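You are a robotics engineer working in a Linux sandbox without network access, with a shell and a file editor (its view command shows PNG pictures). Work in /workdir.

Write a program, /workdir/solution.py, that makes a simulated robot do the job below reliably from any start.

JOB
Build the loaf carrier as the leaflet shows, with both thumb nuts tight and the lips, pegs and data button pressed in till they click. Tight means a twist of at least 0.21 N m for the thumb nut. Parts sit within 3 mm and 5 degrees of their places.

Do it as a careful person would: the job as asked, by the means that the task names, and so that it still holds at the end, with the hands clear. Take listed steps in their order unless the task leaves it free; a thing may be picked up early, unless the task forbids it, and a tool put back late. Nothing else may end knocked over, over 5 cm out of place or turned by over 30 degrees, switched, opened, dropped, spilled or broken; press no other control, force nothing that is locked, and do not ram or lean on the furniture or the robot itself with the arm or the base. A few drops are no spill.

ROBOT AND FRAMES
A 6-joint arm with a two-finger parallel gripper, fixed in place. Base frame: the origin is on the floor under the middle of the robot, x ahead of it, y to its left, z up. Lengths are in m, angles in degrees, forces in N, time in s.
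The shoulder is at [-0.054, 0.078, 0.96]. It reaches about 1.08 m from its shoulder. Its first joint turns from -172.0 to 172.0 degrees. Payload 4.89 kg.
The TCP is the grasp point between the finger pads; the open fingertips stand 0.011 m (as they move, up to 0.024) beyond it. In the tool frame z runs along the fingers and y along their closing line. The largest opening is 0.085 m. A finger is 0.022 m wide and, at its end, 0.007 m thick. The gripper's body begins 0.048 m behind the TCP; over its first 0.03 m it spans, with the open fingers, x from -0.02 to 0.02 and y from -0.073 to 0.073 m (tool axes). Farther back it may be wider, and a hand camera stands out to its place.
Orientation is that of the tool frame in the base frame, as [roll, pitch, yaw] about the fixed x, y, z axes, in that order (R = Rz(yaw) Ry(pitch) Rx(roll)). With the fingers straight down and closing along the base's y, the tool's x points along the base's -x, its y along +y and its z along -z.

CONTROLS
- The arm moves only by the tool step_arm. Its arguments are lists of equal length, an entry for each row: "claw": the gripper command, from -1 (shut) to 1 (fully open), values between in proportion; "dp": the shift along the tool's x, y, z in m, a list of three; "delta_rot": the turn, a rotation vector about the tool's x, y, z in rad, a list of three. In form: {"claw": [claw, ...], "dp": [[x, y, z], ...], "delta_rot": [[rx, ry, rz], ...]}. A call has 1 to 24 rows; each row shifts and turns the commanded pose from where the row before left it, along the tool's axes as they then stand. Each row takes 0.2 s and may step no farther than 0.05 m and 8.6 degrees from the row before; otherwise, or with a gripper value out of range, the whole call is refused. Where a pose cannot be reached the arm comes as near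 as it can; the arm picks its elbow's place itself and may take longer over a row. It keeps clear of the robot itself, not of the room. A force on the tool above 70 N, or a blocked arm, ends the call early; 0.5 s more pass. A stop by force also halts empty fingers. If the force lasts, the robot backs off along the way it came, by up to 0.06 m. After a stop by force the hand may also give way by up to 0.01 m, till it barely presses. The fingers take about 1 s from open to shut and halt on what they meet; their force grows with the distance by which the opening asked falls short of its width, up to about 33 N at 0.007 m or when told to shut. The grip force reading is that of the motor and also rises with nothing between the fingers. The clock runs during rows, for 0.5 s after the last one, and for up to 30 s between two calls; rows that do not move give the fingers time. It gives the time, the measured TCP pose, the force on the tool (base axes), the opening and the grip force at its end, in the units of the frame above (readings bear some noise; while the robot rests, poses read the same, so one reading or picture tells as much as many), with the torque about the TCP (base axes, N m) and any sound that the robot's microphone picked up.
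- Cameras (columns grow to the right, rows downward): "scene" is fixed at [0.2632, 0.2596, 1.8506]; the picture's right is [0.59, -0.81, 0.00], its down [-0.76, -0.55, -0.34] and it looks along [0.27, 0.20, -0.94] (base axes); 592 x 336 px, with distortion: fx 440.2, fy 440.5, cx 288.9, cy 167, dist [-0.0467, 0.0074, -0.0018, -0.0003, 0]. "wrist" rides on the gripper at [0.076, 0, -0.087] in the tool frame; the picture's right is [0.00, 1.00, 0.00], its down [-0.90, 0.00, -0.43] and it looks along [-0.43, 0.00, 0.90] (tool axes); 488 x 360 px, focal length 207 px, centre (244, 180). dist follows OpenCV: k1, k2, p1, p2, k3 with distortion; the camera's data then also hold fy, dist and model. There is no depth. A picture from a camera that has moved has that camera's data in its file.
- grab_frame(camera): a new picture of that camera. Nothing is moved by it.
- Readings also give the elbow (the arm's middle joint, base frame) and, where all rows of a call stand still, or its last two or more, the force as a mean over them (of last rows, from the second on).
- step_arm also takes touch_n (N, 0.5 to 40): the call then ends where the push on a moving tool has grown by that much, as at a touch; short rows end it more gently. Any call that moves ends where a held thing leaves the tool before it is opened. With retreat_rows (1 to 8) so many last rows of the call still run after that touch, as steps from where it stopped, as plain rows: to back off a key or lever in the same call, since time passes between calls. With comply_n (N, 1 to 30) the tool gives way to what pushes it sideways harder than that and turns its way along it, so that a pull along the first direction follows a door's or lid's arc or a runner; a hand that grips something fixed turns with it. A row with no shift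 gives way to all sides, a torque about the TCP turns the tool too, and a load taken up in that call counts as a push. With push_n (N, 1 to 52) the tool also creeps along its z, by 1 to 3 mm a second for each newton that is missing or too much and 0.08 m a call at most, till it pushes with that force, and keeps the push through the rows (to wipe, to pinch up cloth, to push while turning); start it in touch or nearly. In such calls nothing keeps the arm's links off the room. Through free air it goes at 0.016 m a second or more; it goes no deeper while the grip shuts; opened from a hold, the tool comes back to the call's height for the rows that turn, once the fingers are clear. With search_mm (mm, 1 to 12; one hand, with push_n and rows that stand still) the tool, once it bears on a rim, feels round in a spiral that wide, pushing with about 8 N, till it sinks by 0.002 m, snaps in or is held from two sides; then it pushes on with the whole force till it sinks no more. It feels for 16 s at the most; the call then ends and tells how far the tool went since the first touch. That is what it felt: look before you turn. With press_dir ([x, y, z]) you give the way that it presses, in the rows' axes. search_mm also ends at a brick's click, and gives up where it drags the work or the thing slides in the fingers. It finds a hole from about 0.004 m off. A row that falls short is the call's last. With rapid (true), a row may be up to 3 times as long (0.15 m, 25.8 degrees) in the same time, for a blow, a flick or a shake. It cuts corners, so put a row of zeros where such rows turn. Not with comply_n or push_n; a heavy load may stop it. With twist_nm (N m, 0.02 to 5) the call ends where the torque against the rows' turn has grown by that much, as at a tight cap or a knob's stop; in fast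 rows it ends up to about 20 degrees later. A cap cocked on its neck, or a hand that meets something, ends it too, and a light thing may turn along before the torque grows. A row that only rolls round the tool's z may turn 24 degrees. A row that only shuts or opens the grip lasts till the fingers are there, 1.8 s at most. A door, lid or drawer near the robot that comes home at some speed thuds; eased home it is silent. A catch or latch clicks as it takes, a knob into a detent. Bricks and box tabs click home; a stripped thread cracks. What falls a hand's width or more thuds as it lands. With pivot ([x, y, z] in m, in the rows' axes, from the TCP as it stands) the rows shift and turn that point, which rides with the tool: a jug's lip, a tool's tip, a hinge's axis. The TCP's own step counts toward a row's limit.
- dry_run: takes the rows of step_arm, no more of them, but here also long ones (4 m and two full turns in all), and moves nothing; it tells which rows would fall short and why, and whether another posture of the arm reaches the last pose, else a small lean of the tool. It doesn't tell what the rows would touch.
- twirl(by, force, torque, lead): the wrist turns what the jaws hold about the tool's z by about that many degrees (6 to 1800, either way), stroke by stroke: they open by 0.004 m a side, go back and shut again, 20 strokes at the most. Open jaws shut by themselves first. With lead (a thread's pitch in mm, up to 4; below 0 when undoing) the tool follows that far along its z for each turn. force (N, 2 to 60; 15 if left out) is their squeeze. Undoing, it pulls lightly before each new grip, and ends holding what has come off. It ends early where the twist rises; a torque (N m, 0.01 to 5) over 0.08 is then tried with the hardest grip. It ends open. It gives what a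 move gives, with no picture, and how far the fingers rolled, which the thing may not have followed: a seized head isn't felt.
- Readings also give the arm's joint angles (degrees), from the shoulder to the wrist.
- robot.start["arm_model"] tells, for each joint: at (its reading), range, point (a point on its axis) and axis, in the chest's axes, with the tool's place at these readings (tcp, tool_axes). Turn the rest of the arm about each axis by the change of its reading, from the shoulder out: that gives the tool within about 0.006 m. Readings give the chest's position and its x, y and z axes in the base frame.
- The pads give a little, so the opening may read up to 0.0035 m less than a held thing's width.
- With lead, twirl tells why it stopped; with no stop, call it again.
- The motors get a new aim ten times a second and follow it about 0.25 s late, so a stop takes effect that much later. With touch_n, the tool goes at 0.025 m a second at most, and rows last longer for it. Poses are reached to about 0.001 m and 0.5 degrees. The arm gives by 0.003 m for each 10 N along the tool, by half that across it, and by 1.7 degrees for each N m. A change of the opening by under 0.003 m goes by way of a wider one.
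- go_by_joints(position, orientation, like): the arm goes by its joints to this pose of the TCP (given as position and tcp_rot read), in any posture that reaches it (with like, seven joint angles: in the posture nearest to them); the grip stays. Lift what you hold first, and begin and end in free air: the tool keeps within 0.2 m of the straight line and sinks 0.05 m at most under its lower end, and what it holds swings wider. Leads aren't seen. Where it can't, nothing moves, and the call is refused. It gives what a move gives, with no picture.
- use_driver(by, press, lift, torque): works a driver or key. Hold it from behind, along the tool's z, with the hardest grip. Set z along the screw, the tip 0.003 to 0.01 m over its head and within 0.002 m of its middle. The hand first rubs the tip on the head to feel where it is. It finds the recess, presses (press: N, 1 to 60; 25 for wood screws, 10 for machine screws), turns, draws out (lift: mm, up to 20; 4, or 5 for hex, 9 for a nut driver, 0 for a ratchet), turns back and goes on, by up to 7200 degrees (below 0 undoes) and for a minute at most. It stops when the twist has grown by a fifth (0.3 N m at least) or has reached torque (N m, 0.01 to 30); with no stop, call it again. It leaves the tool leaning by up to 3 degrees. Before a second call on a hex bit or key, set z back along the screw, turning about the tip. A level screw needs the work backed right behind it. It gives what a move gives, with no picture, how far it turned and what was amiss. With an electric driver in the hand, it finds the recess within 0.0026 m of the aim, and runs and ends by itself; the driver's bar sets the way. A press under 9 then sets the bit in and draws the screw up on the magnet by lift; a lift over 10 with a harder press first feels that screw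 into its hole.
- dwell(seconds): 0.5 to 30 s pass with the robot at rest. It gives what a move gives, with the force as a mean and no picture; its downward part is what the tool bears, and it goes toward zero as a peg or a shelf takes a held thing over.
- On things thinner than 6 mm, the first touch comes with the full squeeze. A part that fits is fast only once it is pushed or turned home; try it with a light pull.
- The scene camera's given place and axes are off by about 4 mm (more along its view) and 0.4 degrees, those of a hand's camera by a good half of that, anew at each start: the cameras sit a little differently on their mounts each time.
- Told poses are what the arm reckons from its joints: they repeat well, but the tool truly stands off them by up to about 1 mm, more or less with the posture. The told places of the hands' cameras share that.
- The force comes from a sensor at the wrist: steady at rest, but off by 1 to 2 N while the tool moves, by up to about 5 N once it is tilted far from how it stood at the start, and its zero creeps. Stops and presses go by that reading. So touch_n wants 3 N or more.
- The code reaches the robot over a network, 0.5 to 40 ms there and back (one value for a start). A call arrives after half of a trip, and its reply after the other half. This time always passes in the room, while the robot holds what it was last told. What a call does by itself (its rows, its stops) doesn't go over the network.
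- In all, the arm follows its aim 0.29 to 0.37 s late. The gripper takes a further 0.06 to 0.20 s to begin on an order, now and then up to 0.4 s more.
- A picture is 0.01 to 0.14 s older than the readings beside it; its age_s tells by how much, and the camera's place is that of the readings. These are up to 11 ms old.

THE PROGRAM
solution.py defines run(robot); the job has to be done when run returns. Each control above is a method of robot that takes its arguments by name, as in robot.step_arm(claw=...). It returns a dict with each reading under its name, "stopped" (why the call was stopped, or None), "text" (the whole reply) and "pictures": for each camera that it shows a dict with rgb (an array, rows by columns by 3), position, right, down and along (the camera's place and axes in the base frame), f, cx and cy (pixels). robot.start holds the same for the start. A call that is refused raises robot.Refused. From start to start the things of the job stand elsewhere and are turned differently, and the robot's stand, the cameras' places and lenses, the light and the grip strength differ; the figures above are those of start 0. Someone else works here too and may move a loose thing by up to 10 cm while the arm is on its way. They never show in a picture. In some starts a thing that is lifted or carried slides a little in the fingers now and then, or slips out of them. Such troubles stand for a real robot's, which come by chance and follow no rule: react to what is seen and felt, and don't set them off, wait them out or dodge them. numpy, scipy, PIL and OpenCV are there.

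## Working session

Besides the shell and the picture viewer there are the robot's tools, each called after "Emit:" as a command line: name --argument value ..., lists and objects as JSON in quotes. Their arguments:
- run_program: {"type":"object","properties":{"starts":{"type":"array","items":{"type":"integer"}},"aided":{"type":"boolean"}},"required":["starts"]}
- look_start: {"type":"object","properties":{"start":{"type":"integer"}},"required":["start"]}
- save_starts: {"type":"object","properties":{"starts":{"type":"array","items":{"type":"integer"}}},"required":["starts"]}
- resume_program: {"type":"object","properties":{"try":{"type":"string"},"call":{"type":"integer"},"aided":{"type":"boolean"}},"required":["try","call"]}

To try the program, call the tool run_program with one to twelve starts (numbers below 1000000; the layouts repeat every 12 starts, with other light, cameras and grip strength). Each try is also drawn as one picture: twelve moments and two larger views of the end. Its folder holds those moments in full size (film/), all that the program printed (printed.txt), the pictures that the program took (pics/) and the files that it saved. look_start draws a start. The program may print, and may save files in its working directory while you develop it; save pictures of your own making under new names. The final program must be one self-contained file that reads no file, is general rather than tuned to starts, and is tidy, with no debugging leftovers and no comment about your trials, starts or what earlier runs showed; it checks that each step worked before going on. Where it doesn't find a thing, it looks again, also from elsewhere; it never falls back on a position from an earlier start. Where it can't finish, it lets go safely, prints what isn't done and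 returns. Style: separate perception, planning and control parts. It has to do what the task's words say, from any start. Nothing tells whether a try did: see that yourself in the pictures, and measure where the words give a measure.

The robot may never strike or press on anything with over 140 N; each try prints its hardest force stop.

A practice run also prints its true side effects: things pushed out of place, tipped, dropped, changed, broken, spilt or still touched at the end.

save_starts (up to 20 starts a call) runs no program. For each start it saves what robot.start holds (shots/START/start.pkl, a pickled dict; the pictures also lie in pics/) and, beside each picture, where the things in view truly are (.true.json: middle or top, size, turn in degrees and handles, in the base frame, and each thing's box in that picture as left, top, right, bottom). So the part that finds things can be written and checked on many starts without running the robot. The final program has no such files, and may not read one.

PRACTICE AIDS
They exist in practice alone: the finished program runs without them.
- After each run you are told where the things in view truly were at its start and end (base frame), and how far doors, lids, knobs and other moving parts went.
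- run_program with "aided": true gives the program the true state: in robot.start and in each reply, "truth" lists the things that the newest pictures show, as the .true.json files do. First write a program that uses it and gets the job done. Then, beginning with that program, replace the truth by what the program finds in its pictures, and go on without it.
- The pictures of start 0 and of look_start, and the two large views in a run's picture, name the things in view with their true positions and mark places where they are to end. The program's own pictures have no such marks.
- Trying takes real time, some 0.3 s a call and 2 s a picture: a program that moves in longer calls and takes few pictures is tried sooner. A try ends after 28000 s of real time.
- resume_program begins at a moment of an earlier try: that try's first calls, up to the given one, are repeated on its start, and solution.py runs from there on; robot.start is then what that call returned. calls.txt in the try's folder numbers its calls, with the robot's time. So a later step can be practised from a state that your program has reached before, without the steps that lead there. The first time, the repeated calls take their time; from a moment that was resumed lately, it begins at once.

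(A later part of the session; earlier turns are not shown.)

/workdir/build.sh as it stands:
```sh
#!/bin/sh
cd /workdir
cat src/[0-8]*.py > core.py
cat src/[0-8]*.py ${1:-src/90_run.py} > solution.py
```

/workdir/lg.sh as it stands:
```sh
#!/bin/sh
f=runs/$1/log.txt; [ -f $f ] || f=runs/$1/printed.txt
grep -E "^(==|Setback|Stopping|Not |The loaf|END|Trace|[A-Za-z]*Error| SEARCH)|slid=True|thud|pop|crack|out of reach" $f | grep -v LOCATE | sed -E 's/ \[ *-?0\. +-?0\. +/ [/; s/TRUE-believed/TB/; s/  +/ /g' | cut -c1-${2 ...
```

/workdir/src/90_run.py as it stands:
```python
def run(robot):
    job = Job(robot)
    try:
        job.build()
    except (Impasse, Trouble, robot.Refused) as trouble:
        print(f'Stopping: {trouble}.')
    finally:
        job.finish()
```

Emit:
run_program --starts '[109,117,110,112,114,116,118,101]' --aided true

```text
start 109: the program ran to its end; ended at 748 s after 355 calls; force stops 0; side effects: none; picture: runs/028_start109/film.png
truly, at the start (base frame, m): carrier floor middle [0.752, 0.402, 0.819], turned -89.0 degrees; end plate middle [0.76, 0.76, 0.802], turned -90.0 degrees; divider middle [0.59, 0.76, 0.787], turned -90.0 degrees; end plate middle [0.76, 0.68, 0.802], turned -90.0 degrees; divider middle [0.59, 0.68, 0.787], turned -90.0 degrees; fence rod middle [0.715, 0.088, 0.814], turned -90.0 degrees; fence rod middle [0.715, 0.03, 0.814], turned -90.0 degrees; fence rod middle [0.715, -0.028, 0.814], turned -90.0 degrees; fence rod middle [0.775, 0.088, 0.814], turned -90.0 degrees; fence rod middle [0.775, 0.03, 0.814], turned -90.0 degrees; fence rod middle [0.775, -0.028, 0.814], turned -90.0 degrees; top rail middle [0.555, 0.375, 0.756], turned -90.0 degrees; lip strip middle [0.623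, 0.502, 0.748], turned -87.0 degrees; lip strip middle [0.883, 0.588, 0.748], turned -84.0 degrees; lip strip middle [0.85, 0.216, 0.748], turned 82.0 degrees; thumb nut middle [0.703, -0.106, 0.749], turned -62.0 degrees
truly, at the end (base frame, m): carrier floor middle [0.714, 0.384, 0.819], turned -78.0 degrees; end plate middle [0.76, 0.778, 0.802], turned -90.0 degrees; divider middle [0.697, 0.445, 0.788], turned 102.0 degrees; end plate middle [0.761, 0.722, 0.79], turned -86.0 degrees; divider middle [0.723, 0.32, 0.788], turned -78.0 degrees; fence rod middle [0.715, 0.088, 0.814], turned -90.0 degrees; fence rod middle [0.715, 0.03, 0.814], turned -90.0 degrees; fence rod middle [0.715, -0.028, 0.814], turned -90.0 degrees; fence rod middle [0.775, 0.088, 0.814], turned -90.0 degrees; fence rod middle [0.775, 0.03, 0.814], turned -90.0 degrees; fence rod middle [0.775, -0.028, 0.814], turned -90.0 degrees; top rail middle [0.555, 0.375, 0.756], turned -90.0 degrees; lip strip middle [0.685, 0.247, 0.765], turned -78.0 degrees; lip strip middle [0.659, 0.372, 0.765], turned 102.0 degrees; thumb nut middle [0.703, -0.106, 0.749], turned -62.0 degrees; lifting peg middle [0.62, -0.106, 0.758], turned 56.0 degrees
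#38 Setback: the lip does not look as expected.
#56 Setback: a part has slipped in the fingers.
#221 Setback: a part has slipped in the fingers.
#354 Stopping: skip a end plate is nowhere to be seen
#355 Not mounted and fast: 2 x end plate, 6 x rod, 1 x rail, 2 x nut, 1 x button, 2 x peg.
#355 END t748 calls 355

start 117: the program ran to its end; ended at 1151 s after 530 calls; force stops 0; side effects: none; picture: runs/028_start117/film.png
truly, at the start (base frame, m): carrier floor middle [0.581, 0.119, 0.819], turned -90.0 degrees; end plate middle [0.61, 0.51, 0.802], turned -90.0 degrees; divider middle [0.44, 0.51, 0.787], turned -90.0 degrees; end plate middle [0.61, 0.43, 0.802], turned -90.0 degrees; divider middle [0.44, 0.43, 0.787], turned -90.0 degrees; fence rod middle [0.565, -0.162, 0.814], turned -90.0 degrees; fence rod middle [0.565, -0.22, 0.814], turned -90.0 degrees; fence rod middle [0.565, -0.278, 0.814], turned -90.0 degrees; fence rod middle [0.625, -0.162, 0.814], turned -90.0 degrees; fence rod middle [0.625, -0.22, 0.814], turned -90.0 degrees; fence rod middle [0.625, -0.278, 0.814], turned -90.0 degrees; top rail middle [0.405, 0.125, 0.756], turned -90.0 degrees; lip strip middle [0.655, 0.358, 0.748], turned -172.0 degrees; lip strip middle [0.462, 0.258, 0.748], turned -74.0 degrees; lip strip middle [0.356, 0.228, 0.748], turned 88.0 degrees; thumb nut middle [0.624, -0.121, 0.749], turned 179.0 degrees
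truly, at the end (base frame, m): carrier floor middle [0.581, 0.119, 0.819], turned -90.0 degrees; end plate middle [0.582, -0.077, 0.815], turned -90.0 degrees; divider middle [0.577, 0.056, 0.788], turned -90.0 degrees; end plate middle [0.58, 0.315, 0.815], turned -89.0 degrees; divider middle [0.576, 0.183, 0.788], turned -90.0 degrees; fence rod middle [0.628, -0.041, 0.815], turned 108.0 degrees; fence rod middle [0.627, 0.216, 0.815], turned -45.0 degrees; fence rod middle [0.627, 0.152, 0.815], turned -45.0 degrees; fence rod middle [0.628, 0.087, 0.815], turned -60.0 degrees; fence rod middle [0.628, 0.023, 0.815], turned -75.0 degrees; fence rod middle [0.627, 0.28, 0.815], turned 30.0 degrees; top rail middle [0.52, 0.125, 0.837], turned -92.0 degrees; lip strip middle [0.525, -0.009, 0.765], turned -90.0 degrees; lip strip middle [0.524, 0.247, 0.765], turned 90.0 degrees; thumb nut middle [0.624, -0.121, 0.749], turned 179.0 degrees; lifting peg middle [0.493, -0.363, 0.758], turned 107.0 degrees
#135 Setback: a part has slipped in the fingers.
#201 Setback: a part has slipped in the fingers.
#312 Setback: the rod could not be taken where it lay.
#331 Setback: the rod could not be taken where it lay.
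#351 Setback: the rod could not be taken where it lay.
#412 Setback: a part has slipped in the fingers.
#529 Stopping: skip a rail is nowhere to be seen
#530 Not mounted and fast: 1 x rail, 2 x nut, 1 x button, 2 x peg.
#530 END t1151 calls 530

start 110: the program ran to its end; ended at 1738 s after 680 calls; force stops 0; side effects: none; picture: runs/028_start110/film.png
truly, at the start (base frame, m): carrier floor middle [0.65, 0.425, 0.819], turned -90.0 degrees; end plate middle [0.66, 0.81, 0.802], turned -90.0 degrees; divider middle [0.49, 0.81, 0.787], turned -90.0 degrees; end plate middle [0.66, 0.73, 0.802], turned -90.0 degrees; divider middle [0.49, 0.73, 0.787], turned -90.0 degrees; fence rod middle [0.615, 0.138, 0.814], turned -90.0 degrees; fence rod middle [0.615, 0.08, 0.814], turned -90.0 degrees; fence rod middle [0.615, 0.022, 0.814], turned -90.0 degrees; fence rod middle [0.675, 0.138, 0.814], turned -90.0 degrees; fence rod middle [0.675, 0.08, 0.814], turned -90.0 degrees; fence rod middle [0.675, 0.022, 0.814], turned -90.0 degrees; top rail middle [0.455, 0.425, 0.756], turned -90.0 degrees; lip strip middle [0.497, 0.902, 0.748], turned -53.0 degrees; lip strip middle [0.612, 0.653, 0.748], turned -177.0 degrees; lip strip middle [0.67, 0.183, 0.748], turned 159.0 degrees; thumb nut middle [0.623, -0.019, 0.749], turned -115.0 degrees
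truly, at the end (base frame, m): carrier floor middle [0.646, 0.421, 0.819], turned -89.0 degrees; end plate middle [0.644, 0.617, 0.815], turned -89.0 degrees; divider middle [0.643, 0.357, 0.788], turned 91.0 degrees; end plate middle [0.649, 0.225, 0.815], turned -89.0 degrees; divider middle [0.642, 0.485, 0.788], turned 91.0 degrees; fence rod middle [0.615, 0.138, 0.814], turned -90.0 degrees; fence rod middle [0.634, 0.099, 0.811], turned -87.0 degrees; fence rod middle [0.911, 0.056, 0.746], turned -86.0 degrees; fence rod middle [0.675, 0.138, 0.814], turned -90.0 degrees; fence rod middle [0.675, 0.08, 0.814], turned -90.0 degrees; fence rod middle [0.675, 0.022, 0.814], turned -90.0 degrees; top rail middle [0.692, 0.421, 0.877], turned -89.0 degrees; lip strip middle [0.591, 0.292, 0.765], turned -89.0 degrees; lip strip middle [0.589, 0.42, 0.765], turned -89.0 degrees; lip strip middle [0.588, 0.548, 0.765], turned -89.0 degrees; thumb nut middle [0.69, 0.617, 0.898], turned -82.0 degrees
#131 Setback: a part has slipped in the fingers.
#255 Setback: a part has slipped in the fingers.
#274 Setback: the rod meets something too early.
#306 Setback: the rod does not go in.
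#320 Setback: the rod has been put down unsteadily.
#331 Setback: the rod does not look as expected.
#440 Stopping: skip a rod is nowhere to be seen
#450 Setback: a part has slipped in the fingers.
#498 Setback: a part has slipped in the fingers.
#545 Setback: the button does not look as expected.
#576 Setback: a part has slipped in the fingers.
#600 Setback: there is no free way.
#601 Setback: there is no free way.
#602 Setback: there is no free way.
#603 Setback: there is no free way.
#604 Setback: there is no free way.
#605 Setback: there is no free way.
#606 Setback: there is no free way.
#607 Setback: there is no free way.
#608 Setback: there is no free way.
#609 Setback: there is no free way.
#610 Setback: there is no free way.
#611 Setback: there is no free way.
#611 Stopping: skip the button could not be mounted
#621 Setback: a part has slipped in the fingers.
#680 The loaf carrier is built.
#680 END t1738 calls 680

start 112: the program ran to its end; ended at 1631 s after 680 calls; force stops 0; side effects: none; picture: runs/028_start112/film.png
truly, at the start (base frame, m): carrier floor middle [0.75, 0.375, 0.819], turned -90.0 degrees; end plate middle [0.76, 0.76, 0.802], turned -90.0 degrees; divider middle [0.59, 0.76, 0.787], turned -90.0 degrees; end plate middle [0.76, 0.68, 0.802], turned -90.0 degrees; divider middle [0.59, 0.68, 0.787], turned -90.0 degrees; fence rod middle [0.715, 0.088, 0.814], turned -90.0 degrees; fence rod middle [0.715, 0.03, 0.814], turned -90.0 degrees; fence rod middle [0.715, -0.028, 0.814], turned -90.0 degrees; fence rod middle [0.775, 0.088, 0.814], turned -90.0 degrees; fence rod middle [0.775, 0.03, 0.814], turned -90.0 degrees; fence rod middle [0.775, -0.028, 0.814], turned -90.0 degrees; top rail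 middle [0.555, 0.375, 0.756], turned -90.0 degrees; lip strip middle [0.628, 0.616, 0.748], turned 169.0 degrees; lip strip middle [0.617, 0.415, 0.748], turned -66.0 degrees; lip strip middle [0.926, 0.126, 0.748], turned -1.0 degrees; thumb nut middle [0.82, -0.063, 0.749], turned 0.0 degrees
truly, at the end (base frame, m): carrier floor middle [0.722, 0.359, 0.819], turned -82.0 degrees; end plate middle [0.696, 0.553, 0.815], turned -82.0 degrees; divider middle [0.709, 0.422, 0.788], turned 98.0 degrees; end plate middle [0.748, 0.165, 0.815], turned -83.0 degrees; divider middle [0.726, 0.296, 0.788], turned -82.0 degrees; fence rod middle [0.747, 0.524, 0.815], turned -79.0 degrees; fence rod middle [0.755, 0.46, 0.815], turned -52.0 degrees; fence rod middle [0.78, 0.27, 0.815], turned -84.0 degrees; fence rod middle [0.772, 0.334, 0.815], turned -52.0 degrees; fence rod middle [0.763, 0.397, 0.815], turned -52.0 degrees; top rail middle [0.768, 0.365, 0.877], turned -82.0 degrees; lip strip middle [0.666, 0.352, 0.765], turned -82.0 degrees; lip strip middle [0.648, 0.478, 0.765], turned 98.0 degrees; lip strip middle [0.683, 0.225, 0.765], turned 98.0 degrees; thumb nut middle [0.794, 0.171, 0.898], turned -65.0 degrees; thumb nut middle [0.736, 0.241, 0.766], turned -110.0 degrees
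#37 Setback: the lip does not look as expected.
#54 Setback: a part has slipped in the fingers.
#256 Setback: a part has slipped in the fingers.
#392 Setback: the rod has slid in the fingers.
#431 Setback: the rod could not be taken where it lay.
#431 Setback: the rod could not be taken where it lay.
#431 Setback: the rod could not be taken where it lay.
#431 Setback: the rod could not be taken where it lay.
#431 Setback: the rod could not be taken where it lay.
#431 Setback: the rod could not be taken where it lay.
#431 Setback: the rod could not be taken where it lay.
#431 Setback: the rod could not be taken where it lay.
#431 Setback: the rod could not be taken where it lay.
#431 Setback: the rod could not be taken where it lay.
#431 Setback: the rod could not be taken where it lay.
#431 Setback: the rod could not be taken where it lay.
#431 Setback: the rod could not be taken where it lay.
#431 Setback: the rod could not be taken where it lay.
#431 Setback: the rod could not be taken where it lay.
#431 Setback: the rod could not be taken where it lay.
#431 Stopping: skip the rod could not be mounted
#440 Setback: a part has slipped in the fingers.
#492 Setback: a part has slipped in the fingers.
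#532 Setback: the nut could not be taken where it lay.
#552 Setback: the nut could not be taken where it lay.
#568 Setback: the nut could not be taken where it lay.
#588 Setback: the nut could not be taken where it lay.
#609 Setback: the nut could not be taken where it lay.
#629 Setback: the nut could not be taken where it lay.
#650 Setback: the nut could not be taken where it lay.
#665 Setback: the nut could not be taken where it lay.
#679 Setback: the nut could not be taken where it lay.
#679 Stopping: dev limit
#680 Not mounted and fast: 1 x nut, 1 x button, 2 x peg.
#680 END t1631 calls 680

start 114: the program ran to its end; ended at 1843 s after 1003 calls; force stops 0; side effects: none; picture: runs/028_start114/film.png
truly, at the start (base frame, m): carrier floor middle [0.75, 0.406, 0.819], turned -89.0 degrees; end plate middle [0.76, 0.81, 0.802], turned -90.0 degrees; divider middle [0.59, 0.81, 0.787], turned -90.0 degrees; end plate middle [0.76, 0.73, 0.802], turned -90.0 degrees; divider middle [0.59, 0.73, 0.787], turned -90.0 degrees; fence rod middle [0.715, 0.138, 0.814], turned -90.0 degrees; fence rod middle [0.715, 0.08, 0.814], turned -90.0 degrees; fence rod middle [0.715, 0.022, 0.814], turned -90.0 degrees; fence rod middle [0.775, 0.138, 0.814], turned -90.0 degrees; fence rod middle [0.775, 0.08, 0.814], turned -90.0 degrees; fence rod middle [0.775, 0.022, 0.814], turned -90.0 degrees; top rail middle [0.555, 0.425, 0.756], turned -90.0 degrees; lip strip middle [0.836, 0.648, 0.748], turned 176.0 degrees; lip strip middle [0.852, 0.442, 0.748], turned 95.0 degrees; lip strip middle [0.617, 0.55, 0.748], turned -81.0 degrees; thumb nut middle [0.553, -0.015, 0.752], turned -57.0 degrees
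truly, at the end (base frame, m): carrier floor middle [0.711, 0.388, 0.819], turned -77.0 degrees; end plate middle [0.753, 0.197, 0.815], turned -77.0 degrees; divider middle [0.721, 0.324, 0.788], turned -77.0 degrees; end plate middle [0.668, 0.579, 0.815], turned -77.0 degrees; divider middle [0.693, 0.45, 0.788], turned -77.0 degrees; fence rod middle [0.749, 0.43, 0.815], turned -63.0 degrees; fence rod middle [0.735, 0.491, 0.815], turned -62.0 degrees; fence rod middle [0.79, 0.242, 0.815], turned -156.0 degrees; fence rod middle [0.721, 0.554, 0.815], turned -17.0 degrees; fence rod middle [0.777, 0.304, 0.815], turned -77.0 degrees; fence rod middle [0.763, 0.367, 0.815], turned -62.0 degrees; top rail middle [0.755, 0.397, 0.877], turned -77.0 degrees; lip strip middle [0.655, 0.376, 0.765], turned -77.0 degrees; lip strip middle [0.627, 0.501, 0.765], turned 102.0 degrees; lip strip middle [0.684, 0.251, 0.765], turned 103.0 degrees; thumb nut middle [0.798, 0.207, 0.898], turned -52.0 degrees
#52 Setback: a part has slipped in the fingers.
#143 Setback: the lip does not click.
#191 Setback: the lip does not click.
#239 Setback: the lip does not click.
#294 Setback: a part has slipped in the fingers.
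#448 Setback: a part has slipped in the fingers.
#479 Setback: the rod is not between the fingers.
#509 Setback: the rod keeps moving in the fingers.
#519 Setback: the rod is not seen as it was put.
#593 Setback: the rod does not look as expected.
#700 Setback: a part has slipped in the fingers.
#837 Setback: a part has slipped in the fingers.
#913 Setback: a part has slipped in the fingers.
#1003 The loaf carrier is built.
#1003 END t1843 calls 1003

start 116: the program ran to its end; ended at 1434 s after 557 calls; force stops 2, the hardest at 73 N; side effects: none; picture: runs/028_start116/film.png
truly, at the start (base frame, m): carrier floor middle [0.634, 0.499, 0.819], turned -88.0 degrees; end plate middle [0.66, 0.86, 0.802], turned -90.0 degrees; divider middle [0.49, 0.86, 0.787], turned -90.0 degrees; end plate middle [0.66, 0.78, 0.802], turned -90.0 degrees; divider middle [0.49, 0.78, 0.787], turned -90.0 degrees; fence rod middle [0.615, 0.188, 0.814], turned -90.0 degrees; fence rod middle [0.615, 0.13, 0.814], turned -90.0 degrees; fence rod middle [0.615, 0.072, 0.814], turned -90.0 degrees; fence rod middle [0.675, 0.188, 0.814], turned -90.0 degrees; fence rod middle [0.675, 0.13, 0.814], turned -90.0 degrees; fence rod middle [0.675, 0.072, 0.814], turned -90.0 degrees; top rail middle [0.455, 0.475, 0.756], turned -90.0 degrees; lip strip middle [0.514, 0.541, 0.748], turned -98.0 degrees; lip strip middle [0.397, 0.597, 0.748], turned -74.0 degrees; lip strip middle [0.519, 0.366, 0.748], turned -69.0 degrees; thumb nut middle [0.449, 0.009, 0.749], turned -74.0 degrees
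truly, at the end (base frame, m): carrier floor middle [0.611, 0.471, 0.819], turned -83.0 degrees; end plate middle [0.471, 0.822, 0.814], turned -83.0 degrees; divider middle [0.6, 0.534, 0.788], turned -83.0 degrees; end plate middle [0.587, 0.665, 0.815], turned -83.0 degrees; divider middle [0.616, 0.407, 0.788], turned -83.0 degrees; fence rod middle [0.615, 0.072, 0.814], turned -90.0 degrees; fence rod middle [0.675, 0.13, 0.814], turned -90.0 degrees; fence rod middle [0.675, 0.072, 0.814], turned -90.0 degrees; top rail middle [0.455, 0.475, 0.756], turned -90.0 degrees; lip strip middle [0.555, 0.463, 0.765], turned -83.0 degrees; lip strip middle [0.539, 0.59, 0.765], turned -83.0 degrees; lip strip middle [0.571, 0.336, 0.765], turned -83.0 degrees; lifting peg middle [0.741, 0.341, 0.758], turned -115.0 degrees; lifting peg middle [0.484, 0.266, 0.75], turned 154.0 degrees; leaflet middle [0.974, 0.498, 0.873], turned -90.0 degrees
#77 Setback: the lip does not look as expected.
#91 Setback: the lip is out of reach or blocked.
#101 Setback: the lip does not look as expected.
#117 Setback: the lip is not between the fingers.
#131 Setback: the lip could not be taken where it lay.
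#198 Setback: a part has slipped in the fingers.
#305 Setback: a part has slipped in the fingers.
#387 Setback: a part has slipped in the fingers.
#446 Setback: a part has slipped in the fingers.
#497 Setback: the end plate could not be taken where it lay.
#504 Setback: the end plate could not be taken where it lay.
#512 Setback: the end plate could not be taken where it lay.
#520 Setback: the end plate could not be taken where it lay.
#526 Setback: the end plate could not be taken where it lay.
#534 Setback: the end plate could not be taken where it lay.
#542 Setback: the end plate could not be taken where it lay.
#548 Setback: the end plate could not be taken where it lay.
#556 Setback: the end plate could not be taken where it lay.
#556 Stopping: skip the end plate could not be mounted
#557 Not mounted and fast: 1 x end plate, 6 x rod, 1 x rail, 2 x nut, 1 x button, 2 x peg.
#557 END t1434 calls 557

start 118: the program ran to its end; ended at 1846 s after 928 calls; force stops 0; side effects: wc nut0 on the floor; picture: runs/028_start118/film.png
truly, at the start (base frame, m): carrier floor middle [0.628, 0.431, 0.819], turned -86.0 degrees; end plate middle [0.61, 0.81, 0.802], turned -90.0 degrees; divider middle [0.44, 0.81, 0.787], turned -90.0 degrees; end plate middle [0.61, 0.73, 0.802], turned -90.0 degrees; divider middle [0.44, 0.73, 0.787], turned -90.0 degrees; fence rod middle [0.565, 0.138, 0.814], turned -90.0 degrees; fence rod middle [0.565, 0.08, 0.814], turned -90.0 degrees; fence rod middle [0.565, 0.022, 0.814], turned -90.0 degrees; fence rod middle [0.625, 0.138, 0.814], turned -90.0 degrees; fence rod middle [0.625, 0.08, 0.814], turned -90.0 degrees; fence rod middle [0.625, 0.022, 0.814], turned -90.0 degrees; top rail middle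 [0.405, 0.425, 0.756], turned -90.0 degrees; lip strip middle [0.358, 0.613, 0.748], turned 85.0 degrees; lip strip middle [0.482, 0.406, 0.748], turned -132.0 degrees; lip strip middle [0.365, 0.139, 0.748], turned -72.0 degrees; thumb nut middle [0.459, 0.265, 0.749], turned -98.0 degrees
truly, at the end (base frame, m): 
#101 Setback: a part has slipped in the fingers.
#142 Setback: the divider does not go in.
#168 Setback: the divider does not go in.
#195 Setback: the divider does not go in.
#214 Setback: the divider is not seen as it was put.
#282 Setback: a part has slipped in the fingers.
#350 Setback: a part has slipped in the fingers.
#399 Setback: the rod does not look as expected.
#473 Setback: a part has slipped in the fingers.
#524 Setback: the rod does not look as expected.
#547 Setback: the rod is not between the fingers.
#606 Setback: the rod cannot be put down as it is held.
#611 Setback: the rod has been put down unsteadily.
#639 Setback: the rod is not seen as it was put.
#735 Setback: a part has slipped in the fingers.
#860 Stopping: skip a nut is nowhere to be seen
#869 Setback: a part has slipped in the fingers.
#927 e "solution.py", line 2385, in swept
    drag, plate = self.drag(), SHAPES['floor'].solids.subset([0])
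                  ~~~~~~~~~^^
  File "solution.py", line 2364, in drag
    if min(now) > 0.006:
       ~~~^^^^^
ValueError: min() iterable argument is empty

#928 Not mounted and fast: 1 x peg.
#928 END t1846 calls 928

start 101: the program ran to its end; ended at 1394 s after 709 calls; force stops 0; side effects: none; picture: runs/028_start101/film.png
truly, at the start (base frame, m): carrier floor middle [0.654, 0.462, 0.819], turned -91.0 degrees; end plate middle [0.66, 0.81, 0.802], turned -90.0 degrees; divider middle [0.49, 0.81, 0.787], turned -90.0 degrees; end plate middle [0.66, 0.73, 0.802], turned -90.0 degrees; divider middle [0.49, 0.73, 0.787], turned -90.0 degrees; fence rod middle [0.615, 0.138, 0.814], turned -90.0 degrees; fence rod middle [0.615, 0.08, 0.814], turned -90.0 degrees; fence rod middle [0.615, 0.022, 0.814], turned -90.0 degrees; fence rod middle [0.675, 0.138, 0.814], turned -90.0 degrees; fence rod middle [0.675, 0.08, 0.814], turned -90.0 degrees; fence rod middle [0.675, 0.022, 0.814], turned -90.0 degrees; top rail middle [0.455, 0.425, 0.756], turned -90.0 degrees; lip strip middle [0.522, 0.603, 0.748], turned -83.0 degrees; lip strip middle [0.546, 0.328, 0.748], turned -84.0 degrees; lip strip middle [0.838, 0.094, 0.748], turned -50.0 degrees; thumb nut middle [0.508, 0.072, 0.765], turned -172.0 degrees
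truly, at the end (base frame, m): carrier floor middle [0.634, 0.44, 0.819], turned -86.0 degrees; end plate middle [0.648, 0.245, 0.815], turned -86.0 degrees; divider middle [0.626, 0.504, 0.788], turned 94.0 degrees; end plate middle [0.621, 0.635, 0.815], turned -86.0 degrees; divider middle [0.634, 0.376, 0.788], turned -86.0 degrees; fence rod middle [0.679, 0.475, 0.815], turned -56.0 degrees; fence rod middle [0.674, 0.539, 0.815], turned -57.0 degrees; fence rod middle [0.691, 0.284, 0.815], turned -138.0 degrees; fence rod middle [0.67, 0.602, 0.815], turned -11.0 degrees; fence rod middle [0.687, 0.347, 0.815], turned -71.0 degrees; fence rod middle [0.683, 0.411, 0.815], turned -56.0 degrees; top rail middle [0.681, 0.444, 0.877], turned -86.0 degrees; lip strip middle [0.577, 0.436, 0.765], turned -86.0 degrees; lip strip middle [0.569, 0.564, 0.765], turned -86.0 degrees; lip strip middle [0.586, 0.308, 0.765], turned 94.0 degrees; thumb nut middle [0.667, 0.639, 0.898], turned 140.0 degrees
#122 Setback: a part has slipped in the fingers.
#222 Setback: a part has slipped in the fingers.
#324 Setback: a part has slipped in the fingers.
#491 Setback: a part has slipped in the fingers.
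#544 Setback: a part has slipped in the fingers.
#614 Setback: a part has slipped in the fingers.
#660 Setback: the peg could not be taken where it lay.
#709 The loaf carrier is built.
#709 END t1394 calls 709
```

```bash
cd /workdir; ./build.sh devrun.py; for r in 109 117; do echo "--- $r"; ./lg.sh 028_start$r 150 | grep -v "CARRY rod.*floor cost 0\.[0-9] " | tail -n 32; done
```

```text
--- 109
== t73 #36 CARRY lip [623.2 502.3 739.3] [2.4] m0.83 -> floor cost 0.2 lean 0 open 30
Setback: the lip does not look as expected.
== t93 #38 REVIEW [623. 501. 747.]
== t110 #47 CARRY lip [628.4 405.4 738.7] [-0.2 -0.9 3.2] m0.91 -> floor cost 0.3 lean 0 open 30
== DROPPED lip [695. 529. 849.] 4 6
Setback: a part has slipped in the fingers.
== t129 #57 REVIEW [696. 528. 850.]
== t152 #71 CARRY lip [654.8 452. 739.1] [1.9] m0.89 -> floor cost 1.0 lean 0 open 24
== t175 #87 CARRY lip [850.4 216.3 739.4] [-7.6] m0.84 -> floor cost 3.2 lean 7 open 24
== t200 #103 CARRY lip [883.4 587.6 739.9] [5.9] m0.87 -> bench cost 9.2 lean 35 open 46
== t227 #120 CARRY lip [ 815.7 -152.3 740. ] [89.9] m0.92 -> floor cost 0.2 lean 0 open 30
== t251 #136 PULL [-73. -27. -0.]
== t276 #150 PULL [-41. -12. -0.]
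== t302 #164 PULL [-11. -2. -0.]
== t325 #178 CARRY divider [590.5 679.9 755.9] [-0.] m0.76 -> floor cost 0.1 lean 0 open 26
== t350 #194 CARRY divider [590.3 760. 756. ] [1.] m0.76 -> floor cost 0.6 lean 15 open 26
== t382 #212 CARRY end plate [760.7 679.6 743.9] [-0.2] m0.00 -> floor cost 0.7 lean 35 open 32
 #220 t396 step_8 [ 754.1 552.6 1040.9] [-179.6, 32.8, -177.0] F[0.6, -0.1, -0.6] T[-0.01, 0.01, 0.03] w35.6 heard=thud
== DROPPED end plate [ 754. 552. 1043.] 6 8
Setback: a part has slipped in the fingers.
== t399 #222 REVIEW [ 754. 553. 1042.]
== t422 #236 SEARCH
Stopping: skip a end plate is nowhere to be seen
Not mounted and fast: 2 x end plate, 6 x rod, 1 x rail, 2 x nut, 1 x button, 2 x peg.
END t748 calls 355
--- 117
== t242 #126 CARRY end plate [608.9 430.8 743.9] [0.2] m0.00 -> floor cost 0.1 lean 0 open 32
 #134 t257 step_12 [ 589.3 316.3 1020.4] [-179.8, 0.0, -179.7] F[1.0, 0.0, 0.3] T[-0.01, 0.12, 0.0] w36.5 heard=thud
== DROPPED end plate [ 589. 316. 1021.] 10 12
Setback: a part has slipped in the fingers.
== t261 #136 REVIEW [ 589. 316. 1020.]
== t285 #150 CARRY end plate [593.1 362.9 738.6] [1.4] m0.85 -> floor cost 0.2 lean 7 open 32
== t330 #168 CARRY end plate [609.1 510.6 744. ] [0.3] m0.00 -> floor cost 0.1 lean 0 open 32
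 hand slid=True end plate(hand) [ 8.5 -0. 105.8] [180. -0.6 179.8] m0.83 TB [ 0.3 -0.9 1.2] yaw -90.0 tilt 0
 SEARCH-MM
 #200 t395 step_6 [ 570.6 -122. 1044.8] [-180.0, -0.1, 154.4] F[0.6, 0.3, 0.2] T[-0.05, 0.07, -0.01] w32.7 heard=thud
== DROPPED rod [ 571. -122. 1046.] 4 6
Setback: a part has slipped in the fingers.
== t398 #202 REVIEW [ 571. -122. 1045.]
== t582 #306 RAKE rod [ 571.9 -128.9 746. ] [ 0.3 90. -178.8] m0.66 by [-0. 11. 0.] force 5
Setback: the rod could not be taken where it lay.
== t610 #312 REVIEW [ 514. -130. 746.]
== t638 #326 RAKE rod [ 455.5 -125.5 746. ] [-1.1 90. 0. ] m0.67 by [-0. 11. 0.] force 5
Setback: the rod could not be taken where it lay.
== t666 #331 REVIEW [ 513. -124. 746.]
== t694 #345 RAKE rod [ 456.2 -121.5 745.9] [-179.7 90. -178. ] m0.64 by [-1. 19. 0.] force 0
Setback: the rod could not be taken where it lay.
== t728 #351 REVIEW [ 514. -120. 746.]
== t760 #365 CARRY rod [571. -95.1 746. ] [178.7 90. 0. ] m0.63 -> rod rack cost 10.9 lean 70 open 28
== t815 #397 INSPECT_CARRIER
== t825 #403 CARRY rail [405.1 125.1 752.1] [0.2] m0.93 -> floor cost 0.3 lean 0 open 56
== DROPPED rail [ 627. 121. 1000.] 8 10
Setback: a part has slipped in the fingers.
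== t846 #413 REVIEW [ 626. 121. 1000.]
== t874 #427 SEARCH
Stopping: skip a rail is nowhere to be seen
Not mounted and fast: 1 x rail, 2 x nut, 1 x button, 2 x peg.
END t1151 calls 530
```

```bash
cd /workdir; cat src/40_find.py
```

```text
# ======================================================================
# Perception, part 2: finding things by their colours and outlines
# ======================================================================

UNKNOWN, GREEN, LIGHT, GREY, DARK, RED, YELLOW, BLUE, OTHER, EXPLAINED = range(10)
COLOURS = {'floor': [LIGHT], 'rail': [LIGHT, BLUE], 'rod rack': [GREY], 'leaflet': [LIGHT],
           'plate rack': [GREY], 'rest': [GREY, DARK], 'lip': [LIGHT],
           'divider': [BLUE], 'end plate': [LIGHT], 'rod': [GREY, DARK, LIGHT, OTHER],
           'nut': [DARK], 'peg': [RED], 'button': [YELLOW]}

# Spots that tell which way up a part lies: (spot, a point beside it, normal, whether they differ).
MARKS = {'lip': [((x, y, z), (x, 0.7 * y, z), unit((x, 0, z - 0.008)), x == 0) for y in (-PIN_Y, PIN_Y)
                 for x, z in ((0, 0), (0, 0.016), (-0.007, 0.008), (0.007, 0.008))],
         'nut': [mark for x in (-0.006, 0.006) for mark in
                 (((x, 0, 0), (2.1 * x, 0, NUT_BOSS), -Z, True),
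                  ((1.2 * x, 0, NUT_HEIGHT), (2 * x, 0, NUT_HEIGHT), Z, False))]}


def shades(view):
    """Red over green, blue over green, and green itself, all as logarithms."""
    red, green, blue = cv2.split(np.log(cv2.GaussianBlur(view.rgb.astype(np.float32), (0, 0), 0.8) + 4))
    return np.dstack([red - green, blue - green, green])


class Palette:
    """Names the colours of pixels, taking the bench's green as the reference."""

    def __init__(self, views):
        values = np.vstack([shades(v)[~v.hand_mask()][::7] for v in views])
        self.bench = np.median(values[(values[:, 0] < -0.08) & (values[:, 1] < -0.04)], axis=0)

    def of(self, view):
        if view.colours is None:
            red, blue, light = np.moveaxis(shades(view) - self.bench, 2, 0)
            neutral = np.hypot(red - 0.27, blue - 0.13) < 0.15
            view.colours = np.select(
                [view.hand_mask(), np.hypot(red, blue) < 0.13, neutral & (light > 0.16),
                 neutral & (light > -0.38), neutral, (blue < -0.3) & (red > 0.2), red > 0.6,
                 blue > 0.3], [UNKNOWN, GREEN, LIGHT, GREY, DARK, YELLOW, RED, BLUE],
                OTHER).astype(np.uint8)
        return view.colours

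    def at(self, view, points, blockers):
        """The colours at some points; UNKNOWN for those that are hidden."""
        pixels, depth = view.project(points)
        keep = view.inside(pixels, depth)
        keep[keep] = ~blockers.hide(view.eye, points[keep])
        found = np.full(len(points), UNKNOWN)
        found[keep] = self.of(view)[tuple(np.round(pixels[keep]).astype(int).T[::-1])]
        return found

    def agreement(self, thing, views, others):
        """How well the colours on a thing are the ones that it should have, from 0 to 1."""
        blockers = Solids.join(o.solids() for o in others if o is not thing)
        skin = apply(thing.T, thing.shape.skin[::len(thing.shape.skin) // 400 + 1])
        own, colours = thing.solids(), COLOURS[thing.kind]
        in_shade = (own.distance(skin + 0.002 * Z) < 0.001) & (LIGHT in colours)
        right = shown = 0
        for view in views:
            facing_eye = ~own.grown(-0.0005).hide(view.eye, skin)
            found = self.at(view, (skin + 0.15 * (thing.middle - skin))[facing_eye], blockers)
            right += (np.isin(found, colours) | (in_shade[facing_eye] & (found == GREY))).sum()
            shown += (found != UNKNOWN).sum()
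        wrong = seen = 0
        for view, (*pair, normal, differ) in itertools.product(views, MARKS.get(thing.kind, ())):
            pair = apply(thing.T, pair)
            if (angle_between(thing.T[:3, :3] @ normal, view.eye - pair[0]) < 50
                    and self.at(view, pair, blockers).all()):
                a, b = np.log(sample(view.rgb, view.project(pair)[0]) + 4.0)
                seen += 1
                wrong += (np.abs(a - b).max() > 0.25) != differ
        return min(right / max(shown, 15) / 0.7, 1) * (1 - 0.4 * wrong / (seen + 1))

    def likeness(self, thing, views, others):
        """How well a thing's edges and colours agree with the views, from 0 to 1."""
        return sweep(thing, views, others, STAY) * self.agreement(thing, views, others)


LOW = BENCH_Z + PLATE       # most things on the bench have their top near this height


class Leftovers:
    """What a view shows that the known things do not account for: straight edges and colours."""

    def __init__(self, palette, view, known):
        self.view, colours = view, palette.of(view)
        solids = [t.solids(view) for t in known]
        slots = view.cover(Solids.join(SLOT_MOUTHS[t.kind].moved(t.T) for t in known
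                                       if t.kind in SLOT_MOUTHS))
        streaked = Solids.join(s.subset(s.rounds | (t.kind in ('leaflet', 'rail', 'rest')))
                               for t, s in zip(known, solids))
        self.lines = self._stray_lines(known, slots | view.cover(streaked.grown(0.001)) | view.hand_mask())
        self.colours = np.where(slots & (colours == DARK), EXPLAINED, colours)
        stray = self.distance_to_lines < 0.004 * view.f / max(view.eye[2] - LOW, 0.05)
        for thing, own in zip(known, solids):
            alike = (np.isin(colours, COLOURS[thing.kind]) & ~stray) | (thing.kind == 'leaflet')
            own = own.grown(0.004 if thing.kind == 'leaflet' else 0.0025)
            tall = own.frames[:, 2, 3] > LOW + 0.015
            self.colours[view.cover(own.subset(~tall)) & alike] = EXPLAINED
            self.colours[view.cover(own.subset(tall)) & alike] = UNKNOWN

    def _stray_lines(self, known, masked):
        """Line segments as pairs of pixels, without the masked ones and the known things' edges."""
        view = self.view
        lines = cv2.createLineSegmentDetector().detect(np.ascontiguousarray(view.rgb[:, :, 0]))[0]
        lines = np.reshape([] if lines is None else lines, (-1, 2, 2))
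        lines = lines[np.linalg.norm(lines[:, 1] - lines[:, 0], axis=1) > 14]
        along = lines[:, 1:] - lines[:, :1]
        points = lines[:, :1] + np.linspace(0.1, 0.9, 7)[:, None] * along
        taken = sample(masked.astype(np.uint8), points, cv2.INTER_NEAREST) > 0
        for edges in filter(len, (Edges(thing, view, ()) for thing in known)):
            far, near = cKDTree(edges.pixels).query(points, k=[1, 2, 3], distance_upper_bound=8)
            near = np.minimum(near, len(edges) - 1)
            normals, offsets = edges.normals[near], points[:, :, None] - edges.pixels[near]
            parallel = np.abs((normals * unit(along)[:, :, None]).sum(axis=-1)) < 0.15
            taken |= ((far < 8) & parallel & (np.abs((normals * offsets).sum(axis=-1)) < 2)).any(axis=-1)
        return lines[taken.mean(axis=1) < 0.6]

    @cached_property
    def distance_to_lines(self):
        blank = np.ones(self.view.rgb.shape[:2], np.uint8)
        cv2.polylines(blank, np.round(self.lines).astype(np.int32), False, 0)
        return cv2.distanceTransform(blank, cv2.DIST_L2, 3)

    def support(self, ends):
        """How much of the outlines of some rods, given by two points on each, is on stray lines."""
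        view = self.view
        across = ROD_RADIUS * unit(np.cross(ends[:, 1] - ends[:, 0], ends[:, 0] - view.eye))
        points = ends[:, :1] + np.linspace(0, 1, 5)[:, None] * (ends[:, 1:] - ends[:, :1])
        pixels, depth = view.project(np.hstack([points + across[:, None], points - across[:, None]]))
        near = np.exp(-(sample(self.distance_to_lines, pixels) / 1.8) ** 2)
        return (near * view.inside(pixels, depth)).mean(axis=1)

    def rods_along(self, line):
        """The pieces of rod, at all heights and slopes, of which a line could be an edge."""
        heights = np.arange(BENCH_Z + ROD_RADIUS, BENCH_Z + 0.14, 0.003)
        a, b = (self.view.on_level(pixel, heights) for pixel in line)
        ends = np.stack(np.broadcast_arrays(a[:, None], b[None]), 2).reshape(-1, 2, 3)
        length = np.linalg.norm(ends[:, 1] - ends[:, 0], axis=1)
        ends = ends[(length > 0.025) & (length < RAIL_Z + 0.01)]
        across = ROD_RADIUS * unit(np.cross(ends[:, 1] - ends[:, 0], ends[:, 0] - self.view.eye))
        return np.vstack([ends + across[:, None], ends - across[:, None]])


class Overview:
    """What several views show of a level plane, seen from above."""

    def __init__(self, views, colours, level, low, high, cell):
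        self.low, self.cell = np.array(low, float), cell
        self.size = tuple(np.ceil((np.array(high) - low) / cell).astype(int))
        points = np.dstack([self.place(np.moveaxis(np.indices(self.size), 0, 2)),
                            np.full(self.size, level)])
        self.votes = np.zeros((EXPLAINED + 1,) + self.size, np.float32)
        for view, picture in zip(views, colours):
            pixels, depth = view.project(points)
            seen = np.nonzero(view.inside(pixels, depth))
            column, row = np.round(pixels[seen]).astype(int).T
            weight = (0.3 / np.linalg.norm(points[seen] - view.eye, axis=1)) ** 3
            self.votes[(picture[row, column],) + seen] += weight
        self.seen = self.votes[UNKNOWN + 1:].sum(axis=0)

    def place(self, index):
        return self.low + self.cell * np.asarray(index)

    def share(self, colours):
        return self.votes[colours].sum(axis=0) / (self.seen + 0.02)

    def bench(self):
        """The outline of the largest green area."""
        green = ndimage.binary_opening(self.share([GREEN]) > 0.5, iterations=2)
        labels, _ = ndimage.label(green)
        largest = labels == np.bincount(labels[green]).argmax()
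        return cv2.convexHull(self.place(np.argwhere(largest)).astype(np.float32))

    def peaks(self, colours, inside, around, yaws):
        """Spots where a pattern of points has the colours inside and lacks them around;
        best first, as (score, point, yaw)."""
        share = self.share(colours)
        reach = int(np.linalg.norm(around, axis=1).max() / self.cell) + 2
        best, best_yaw = np.zeros(self.size, np.float32), np.zeros(self.size)
        for yaw in yaws:
            kernel = np.zeros((2 * reach + 1,) * 2, np.float32)
            for points, weight in ((inside, 1.0), (around, -0.8)):
                index = np.round(points @ turn(Z, yaw)[:2, :2].T / self.cell).astype(int) + reach
                np.add.at(kernel, tuple(index.T), weight / len(points))
            score = cv2.filter2D(share, -1, kernel, borderType=cv2.BORDER_CONSTANT)
            best_yaw[score > best] = yaw
            best = np.maximum(best, score)
        top = np.argwhere((best == ndimage.maximum_filter(best, int(0.024 / self.cell) | 1)) & (best > 0.1))
        return sorted(((best[tuple(i)], self.place(i), best_yaw[tuple(i)]) for i in top),
                      key=lambda peak: -peak[0])


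@lru_cache(maxsize=None)
def footprint(kind, up):
    """Points inside and around what a resting part covers, and the yaws worth trying."""
    if kind == 'leaflet':
        points = grid((0.04, 0.004), (0.24, 0.004))
        on = (points[:, 0] > 0.015) & (np.abs(points[:, 1]) < 0.2)
        return points[on], points[points[:, 0] < -0.003], np.arange(-180, 180, 4)
    T = resting(kind, up, (0, 0))
    skin = apply(T, SHAPES[kind].skin)[:, :2]
    half = np.abs(skin).max(axis=0)
    points = grid((half[0] + 0.012, 0.002), (half[1] + 0.012, 0.002))
    far = np.maximum(cKDTree(skin).query(points)[0], 0)
    step = np.clip(0.3 / half.max(), 2, 15)
    return (points[far < 0.0036], points[(far > 0.005) & (far < 0.012)],
            [0] if is_upright_round(kind, up) else np.arange(-90, 90, step))


def within(outline, point):
    """How far a point lies inside an outline."""
    return cv2.pointPolygonTest(outline, (float(point[0]), float(point[1])), True)


def nearest_views(views, point, count):
    """The views that show a point from nearest by."""
    def shows(view):
        pixel, depth = view.project(point)
        return view.inside(pixel, depth, 10) and not view.hand_mask()[int(pixel[1]), int(pixel[0])]
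    return sorted(filter(shows, views), key=lambda v: np.linalg.norm(v.eye - point))[:count]


def slid(reach, step, rise=0.0, spin=0.0, tilt=0.0):
    """Offsets for a sweep; the angles go in steps of a third of their reach."""
    return grid((reach, step), (reach, step), (rise, step), (tilt, tilt / 2), (tilt, tilt / 2),
                (spin, spin / 3))


def directions(count):
    """Directions spread evenly over the sphere."""
    z = 1 - (2 * np.arange(count) + 1) / count
    a = np.arange(count) * np.pi * (3 - np.sqrt(5))
    return np.stack([np.sqrt(1 - z * z) * np.cos(a), np.sqrt(1 - z * z) * np.sin(a), z], 1)


STAY = np.eye(4)[None]
POOR_MATCH, GOOD_MATCH, FINE_MATCH, SURE_MATCH = 0.3, 0.5, 0.6, 0.85


class Finder:
    """Finds things in a set of views."""

    def __init__(self, palette, views, known):
        self.palette, self.views, self.known, self._left = palette, views, known, {}

    def left(self, view):
        key = (id(view), len(self.known))
        if key not in self._left:
            self._left[key] = Leftovers(self.palette, view, self.known)
        return self._left[key]

    def overview(self, low, high, cell):
        return Overview(self.views, [self.left(v).colours for v in self.views], LOW, low, high, cell)

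    def fixture(self, kind, shape, overview, bench):
        """The pose of a large thing that lies flat on the bench; None if it is not seen."""
        colours = COLOURS[kind] + {'rod rack': [DARK], 'plate rack': [DARK, BLUE, LIGHT]}.get(kind, [])
        peaks = [p for p in overview.peaks(colours, *footprint(kind, (0, 0, 1)))
                 if within(bench, p[1]) > 0.02]
        level = BENCH_Z + {'leaflet': 0, 'rail': REST_HEIGHT}.get(kind, PLATE)
        reach = 0.04 if kind == 'leaflet' else 0.009
        found = []
        for score, point, yaw in peaks[:2]:
            for flip in (0,) if kind in ('rail', 'leaflet') else (0, 180):
                thing = Thing(kind, pose((*point, level), turn(Z, yaw + flip)), shape)
                sweep(thing, self.views, self.known, motions(slid(reach, reach / 4, spin=3), thing.middle))
                fit({thing: on_bench(thing, rise=0.0005)}, self.views, self.known, (4, 2.5, 1.5))
                found.append((score * sweep(thing, self.views, self.known, STAY), thing.T))
        match, T = max(found, key=lambda f: f[0], default=(0, None))
        return pose((*T[:2, 3], level), turn(Z, heading(T[:3, 0]))) if match > 0.15 else None

    def parts(self, kind, count, bench):
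        """Loose parts of a kind, the best matches first; it looks no further than for `count`."""
        if kind == 'rod':
            found = self.rods(lambda point: within(bench, point) > 0.012)
        else:
            found = self._by_colour(kind, count, bench)
        return [t for t in found if t.match > GOOD_MATCH or within(bench, t.middle) > 0.015]

    def _by_colour(self, kind, count, bench):
        overview = self.overview(bench.min(axis=0)[0] - 0.03, bench.max(axis=0)[0] + 0.03, 0.003)
        peaks = []
        for up, rank in RESTS[kind]:
            if up.sum() > 0:
                peaks += [(score - 0.15 * rank, point) for score, point, _ in
                          overview.peaks(COLOURS[kind], *footprint(kind, tuple(up)))]
        spots, found = [], []
        for _, point in sorted(peaks, key=lambda peak: -peak[0]):
            if within(bench, point) > -0.003 and all(np.linalg.norm(point - s) > 0.02 for s in spots):
                spots.append(point)
        tries = count + 4
        for point in spots:
            if not tries or sum(t.match > GOOD_MATCH for t in found) >= count:
                break
            if all(t.solids().distance([(*point, t.middle[2])])[0] > 0.004 for t in found):
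                tries -= 1
                found = distinct(found + [self.identify(kind, point)])
        return found

    def rods(self, wanted):
        """Rods that lie or lean at wanted points. They show by their straight edges alone."""
        pieces = []
        for view in self.views:
            for line in self.left(view).lines:
                point = view.on_level(line.mean(axis=0), LOW)
                ends = self.left(view).rods_along(line) if wanted(point) else ()
                if len(ends):
                    views = {view, *nearest_views(self.views, point, 5)}
                    support = sum(self.left(v).support(ends) for v in views) / max(len(views), 3)
                    pieces.append((support.max(), ends[support.argmax()]))
        found = []
        for support, (a, b) in sorted(pieces, key=lambda piece: -piece[0]):
            is_new = all(t.solids().distance([a, b]).max() > 0.003 for t in found)
            if support > 0.25 and is_new and len(found) < 8:
                found.append(self._rod_through(a, b))
        return distinct(found)

    def _rod_through(self, a, b):
        """The rod that a piece belongs to: lying on a level near by, or sloping as the piece does."""
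        middle, level_axis = (a + b) / 2, unit((b - a) * (1, 1, 0))
        views = nearest_views(self.views, middle, 5)
        others = self._around(middle[:2], views)
        starts = [(middle, unit(b - a), False)]
        starts += [((*middle[:2], level + ROD_RADIUS), level_axis, True) for level in
                   levels(middle[:2], others, 0.05) if abs(level + ROD_RADIUS - middle[2]) < 0.016]
        options = []
        for centre, axis, lies in starts:
            rod = Thing('rod', pose(centre - axis * RAIL_Z / 2, pointing(axis)))
            for reach in (0.05, 0.016):
                if lies:
                    offsets = grid((0.007, 0.0007), *[(0, 1)] * 4, (6, 0.75))
                    offsets[:, :3] = offsets[:, :1] * np.cross(Z, axis)
                    sweep(rod, views, others, motions(offsets, rod.middle))
                slide_lengthwise(rod, views, others, reach)
                prior = on_bench(rod, 0.003, 4) if lies else freedom(0.003, 4, pivot=rod.shape.middle)
                fit({rod: prior}, views, others, (2, 1.5, 1.2))
                rod.T = pose(rod.p, pointing(rod.T[:3, 2]))
            self.rate(rod, views, others)
            options.append((rod.match + 0.08 * lies, rod))
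        return max(options, key=lambda option: option[0])[1]

    def identify(self, kind, point):
        """Works out how a part lies that is seen near a point of the bench."""
        views = nearest_views(self.views, np.r_[point, LOW], 5)
        if not views:
            return None
        if kind == 'rod':
            return next(iter(self.rods(lambda p: np.linalg.norm(p[:2] - point) < 0.08)), None)
        colours = [self.left(v).colours for v in views]
        others = self._around(point, views)
        options, length = [], np.ptp(SHAPES[kind].skin, axis=0).max()
        for level, (up, _) in itertools.product(levels(point, others, max(length / 2, 0.012)), RESTS[kind]):
            low, high = SHAPES[kind].extent(rotation_between(up, Z))
            reach = (high - low).max() / 2 + 0.04
            local = Overview(views, colours, level + 0.7 * (high - low)[2], point - reach,
                             point + reach, 0.002)
            peaks = [p for p in local.peaks(COLOURS[kind], *footprint(kind, tuple(up)))
                     if np.linalg.norm(p[1] - point) < max(0.025, length / 2)]
            for (_, centre, yaw), flip in itertools.product(peaks[:1], flips(kind, up)):
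                thing = Thing(kind, resting(kind, up, centre, yaw + flip, level))
                spin = 0 if is_upright_round(kind, up) else min(24, 0.25 / reach ** 1.5 / 2)
                merit = sweep(thing, views, others, motions(slid(0.0075, 0.0015, spin=spin), thing.middle))
                options.append((merit if kind in STUBBY else slide_lengthwise(thing, views, others), thing))
        options = [t for _, t in sorted(options, key=lambda o: -o[0])[:4]]
        for thing in options:
            fit({thing: on_bench(thing, 0.003, 5, 0.0005)}, views, others, (2, 1.5, 1.2))
            self.rate(thing, views, others)
        options.sort(key=lambda t: -t.match)
        if options and POOR_MATCH / 2 < options[0].match < FINE_MATCH:
            leaning = self._leaning(options[:1 if kind in STUBBY else 2], views, others)
            if leaning.match > options[0].match + 0.08:
                return leaning
        return next(iter(options), None)

    def _leaning(self, guesses, views, others):
        """The best match among the poses in which a part leans on something."""
        kind, options = guesses[0].kind, []
        for guess in guesses:
            along = long_axis(guess)
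            turns = ([pointing(d) for d in directions(90)] if kind in STUBBY else
                     [turn(np.cross(along, Z) + 1e-6 * X, a) @ turn(along, b) @ guess.T[:3, :3]
                      for a in range(-30, 31, 5) for b in range(-30, 31, 15)])
            moves = motions(slid(0.005, 0.0025, rise=0.005 if kind in STUBBY else 0.02), guess.middle)
            for R in turns:
                thing = Thing(kind, pose(guess.middle - R @ guess.shape.middle, R))
                options.append((sweep(thing, views[:3], others, moves), thing))
        options = [t for _, t in sorted(options, key=lambda o: -o[0])[:6]]
        for thing in options:
            for reach, angle in ((0.003, 10), (0.001, 4)):
                slide_lengthwise(thing, views, others, 4 * reach)
                sweep(thing, views, others, motions(slid(reach, reach / 2, reach), thing.middle))
                sweep(thing, views, others, motions(grid(*[(0, 1)] * 3, *[(angle, angle / 2)] * 3),
                                                    thing.middle))
            fit({thing: freedom(0.003, 6, pivot=thing.shape.middle)}, views, others, (2, 1.5, 1.2))
            if kind in ROUND:
                thing.T = pose(thing.p, pointing(thing.T[:3, 2]))
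            self.rate(thing, views, others)
        return max(options, key=lambda t: t.match)

    def _around(self, point, views):
        """The known things that are near a point or may hide it."""
        target = np.r_[point, LOW]
        rays = np.vstack([np.linspace(target, v.eye, 12) for v in views])
        return [t for t in self.known if t.solids().distance(rays).min() < 0.07]

    def rate(self, thing, views, others):
        """Sets a thing's `match`: how well its edges, its colours and the room it needs agree."""
        room = np.clip(1.3 - overlap(thing, others) / 0.006, 0.3, 1)
        balance = 1.0 if is_borne(thing, others) else 0.7
        thing.match = room * balance * self.palette.likeness(thing, views, others)


def long_axis(thing):
    return thing.T[:3, np.argmax(np.ptp(thing.shape.skin, axis=0))]


def slide_lengthwise(thing, views, others, reach=0.02):
    """Shifts a long part along itself to where its ends fit best; returns the match."""
    slides = np.arange(-reach, reach, 0.001)[:, None] * np.r_[long_axis(thing), 0, 0, 0]
    return sweep(thing, views, others, motions(slides, thing.middle))


def gaps_round(thing, others):
    """The points of a thing's skin, and how far each is from the bench and from other things."""
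    solids = Solids.join([BENCH] + [t.solids() for t in others if t is not thing])
    skin = apply(thing.T, thing.shape.skin)
    return skin, solids.near(thing.middle, 0.25).distance(skin)


def overlap(thing, others):
    """How deep a thing would stand in the bench or in other things."""
    return max(0.0, -gaps_round(thing, others)[1].min())


def is_borne(thing, others):
    """Tells whether a thing touches others all round below its middle, so that it would stay."""
    skin, gaps = gaps_round(thing, others)
    touching = skin[gaps < 0.004, :2].astype(np.float32)
    return len(touching) > 0 and within(cv2.convexHull(touching), thing.middle) > -0.008


def distinct(candidates):
    """The candidates that match well enough, the best first, without those that clash with better ones."""
    kept = []
    for thing in sorted(filter(None, candidates), key=lambda t: -t.match):
        if thing.match > POOR_MATCH and overlap(thing, kept) < 0.003:
            kept.append(thing)
    return kept


def levels(point, others, reach):
    """The heights of the surfaces near a point that a part could rest on."""
    heights = [BENCH_Z]
    for thing in others:
        if thing.kind == 'rest' and np.linalg.norm(point - thing.p[:2]) < 0.08:
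            heights.append(thing.p[2])
        if thing.kind in ('floor', 'rail', 'rod rack', 'plate rack', 'lip'):
            top = apply(thing.T, thing.shape.solids.subset([0]).skin(1.0))[:, 2].max()
            near = thing.solids().distance([(*point, top - 0.002)])[0]
            if near < reach and all(abs(top - h) > 0.002 for h in heights):
                heights.append(top)
            if near < -0.0019 and thing.kind != 'lip' and inside_rim(thing, point) > 0.02:
                heights = [top]
    return heights


def inside_rim(thing, point):
    """How far a point lies inside the outline of a flat thing."""
    local = apply(inverse(thing.T), (*point, thing.p[2]))
    return (thing.shape.solids.halves[0, :2] - np.abs(local[:2])).min()


def is_upright_round(kind, up):
    return kind in ROUND and abs(up[2]) > 0.9


def flips(kind, up):
    """The turns that leave a part's footprint about the same, but not the part."""
    return (0, 180) if kind == 'end plate' or (kind == 'divider' and up[1]) else (0,)


@lru_cache(maxsize=None)
def stocked(kind):
    """The shape of a rack together with the parts that stand in it."""
    shape = Shape().add(SHAPES[kind], np.eye(4))
    for part, slot in STOCK.get(kind, ()):
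        shape.add(SHAPES[part], pose(slot))
    return shape
```

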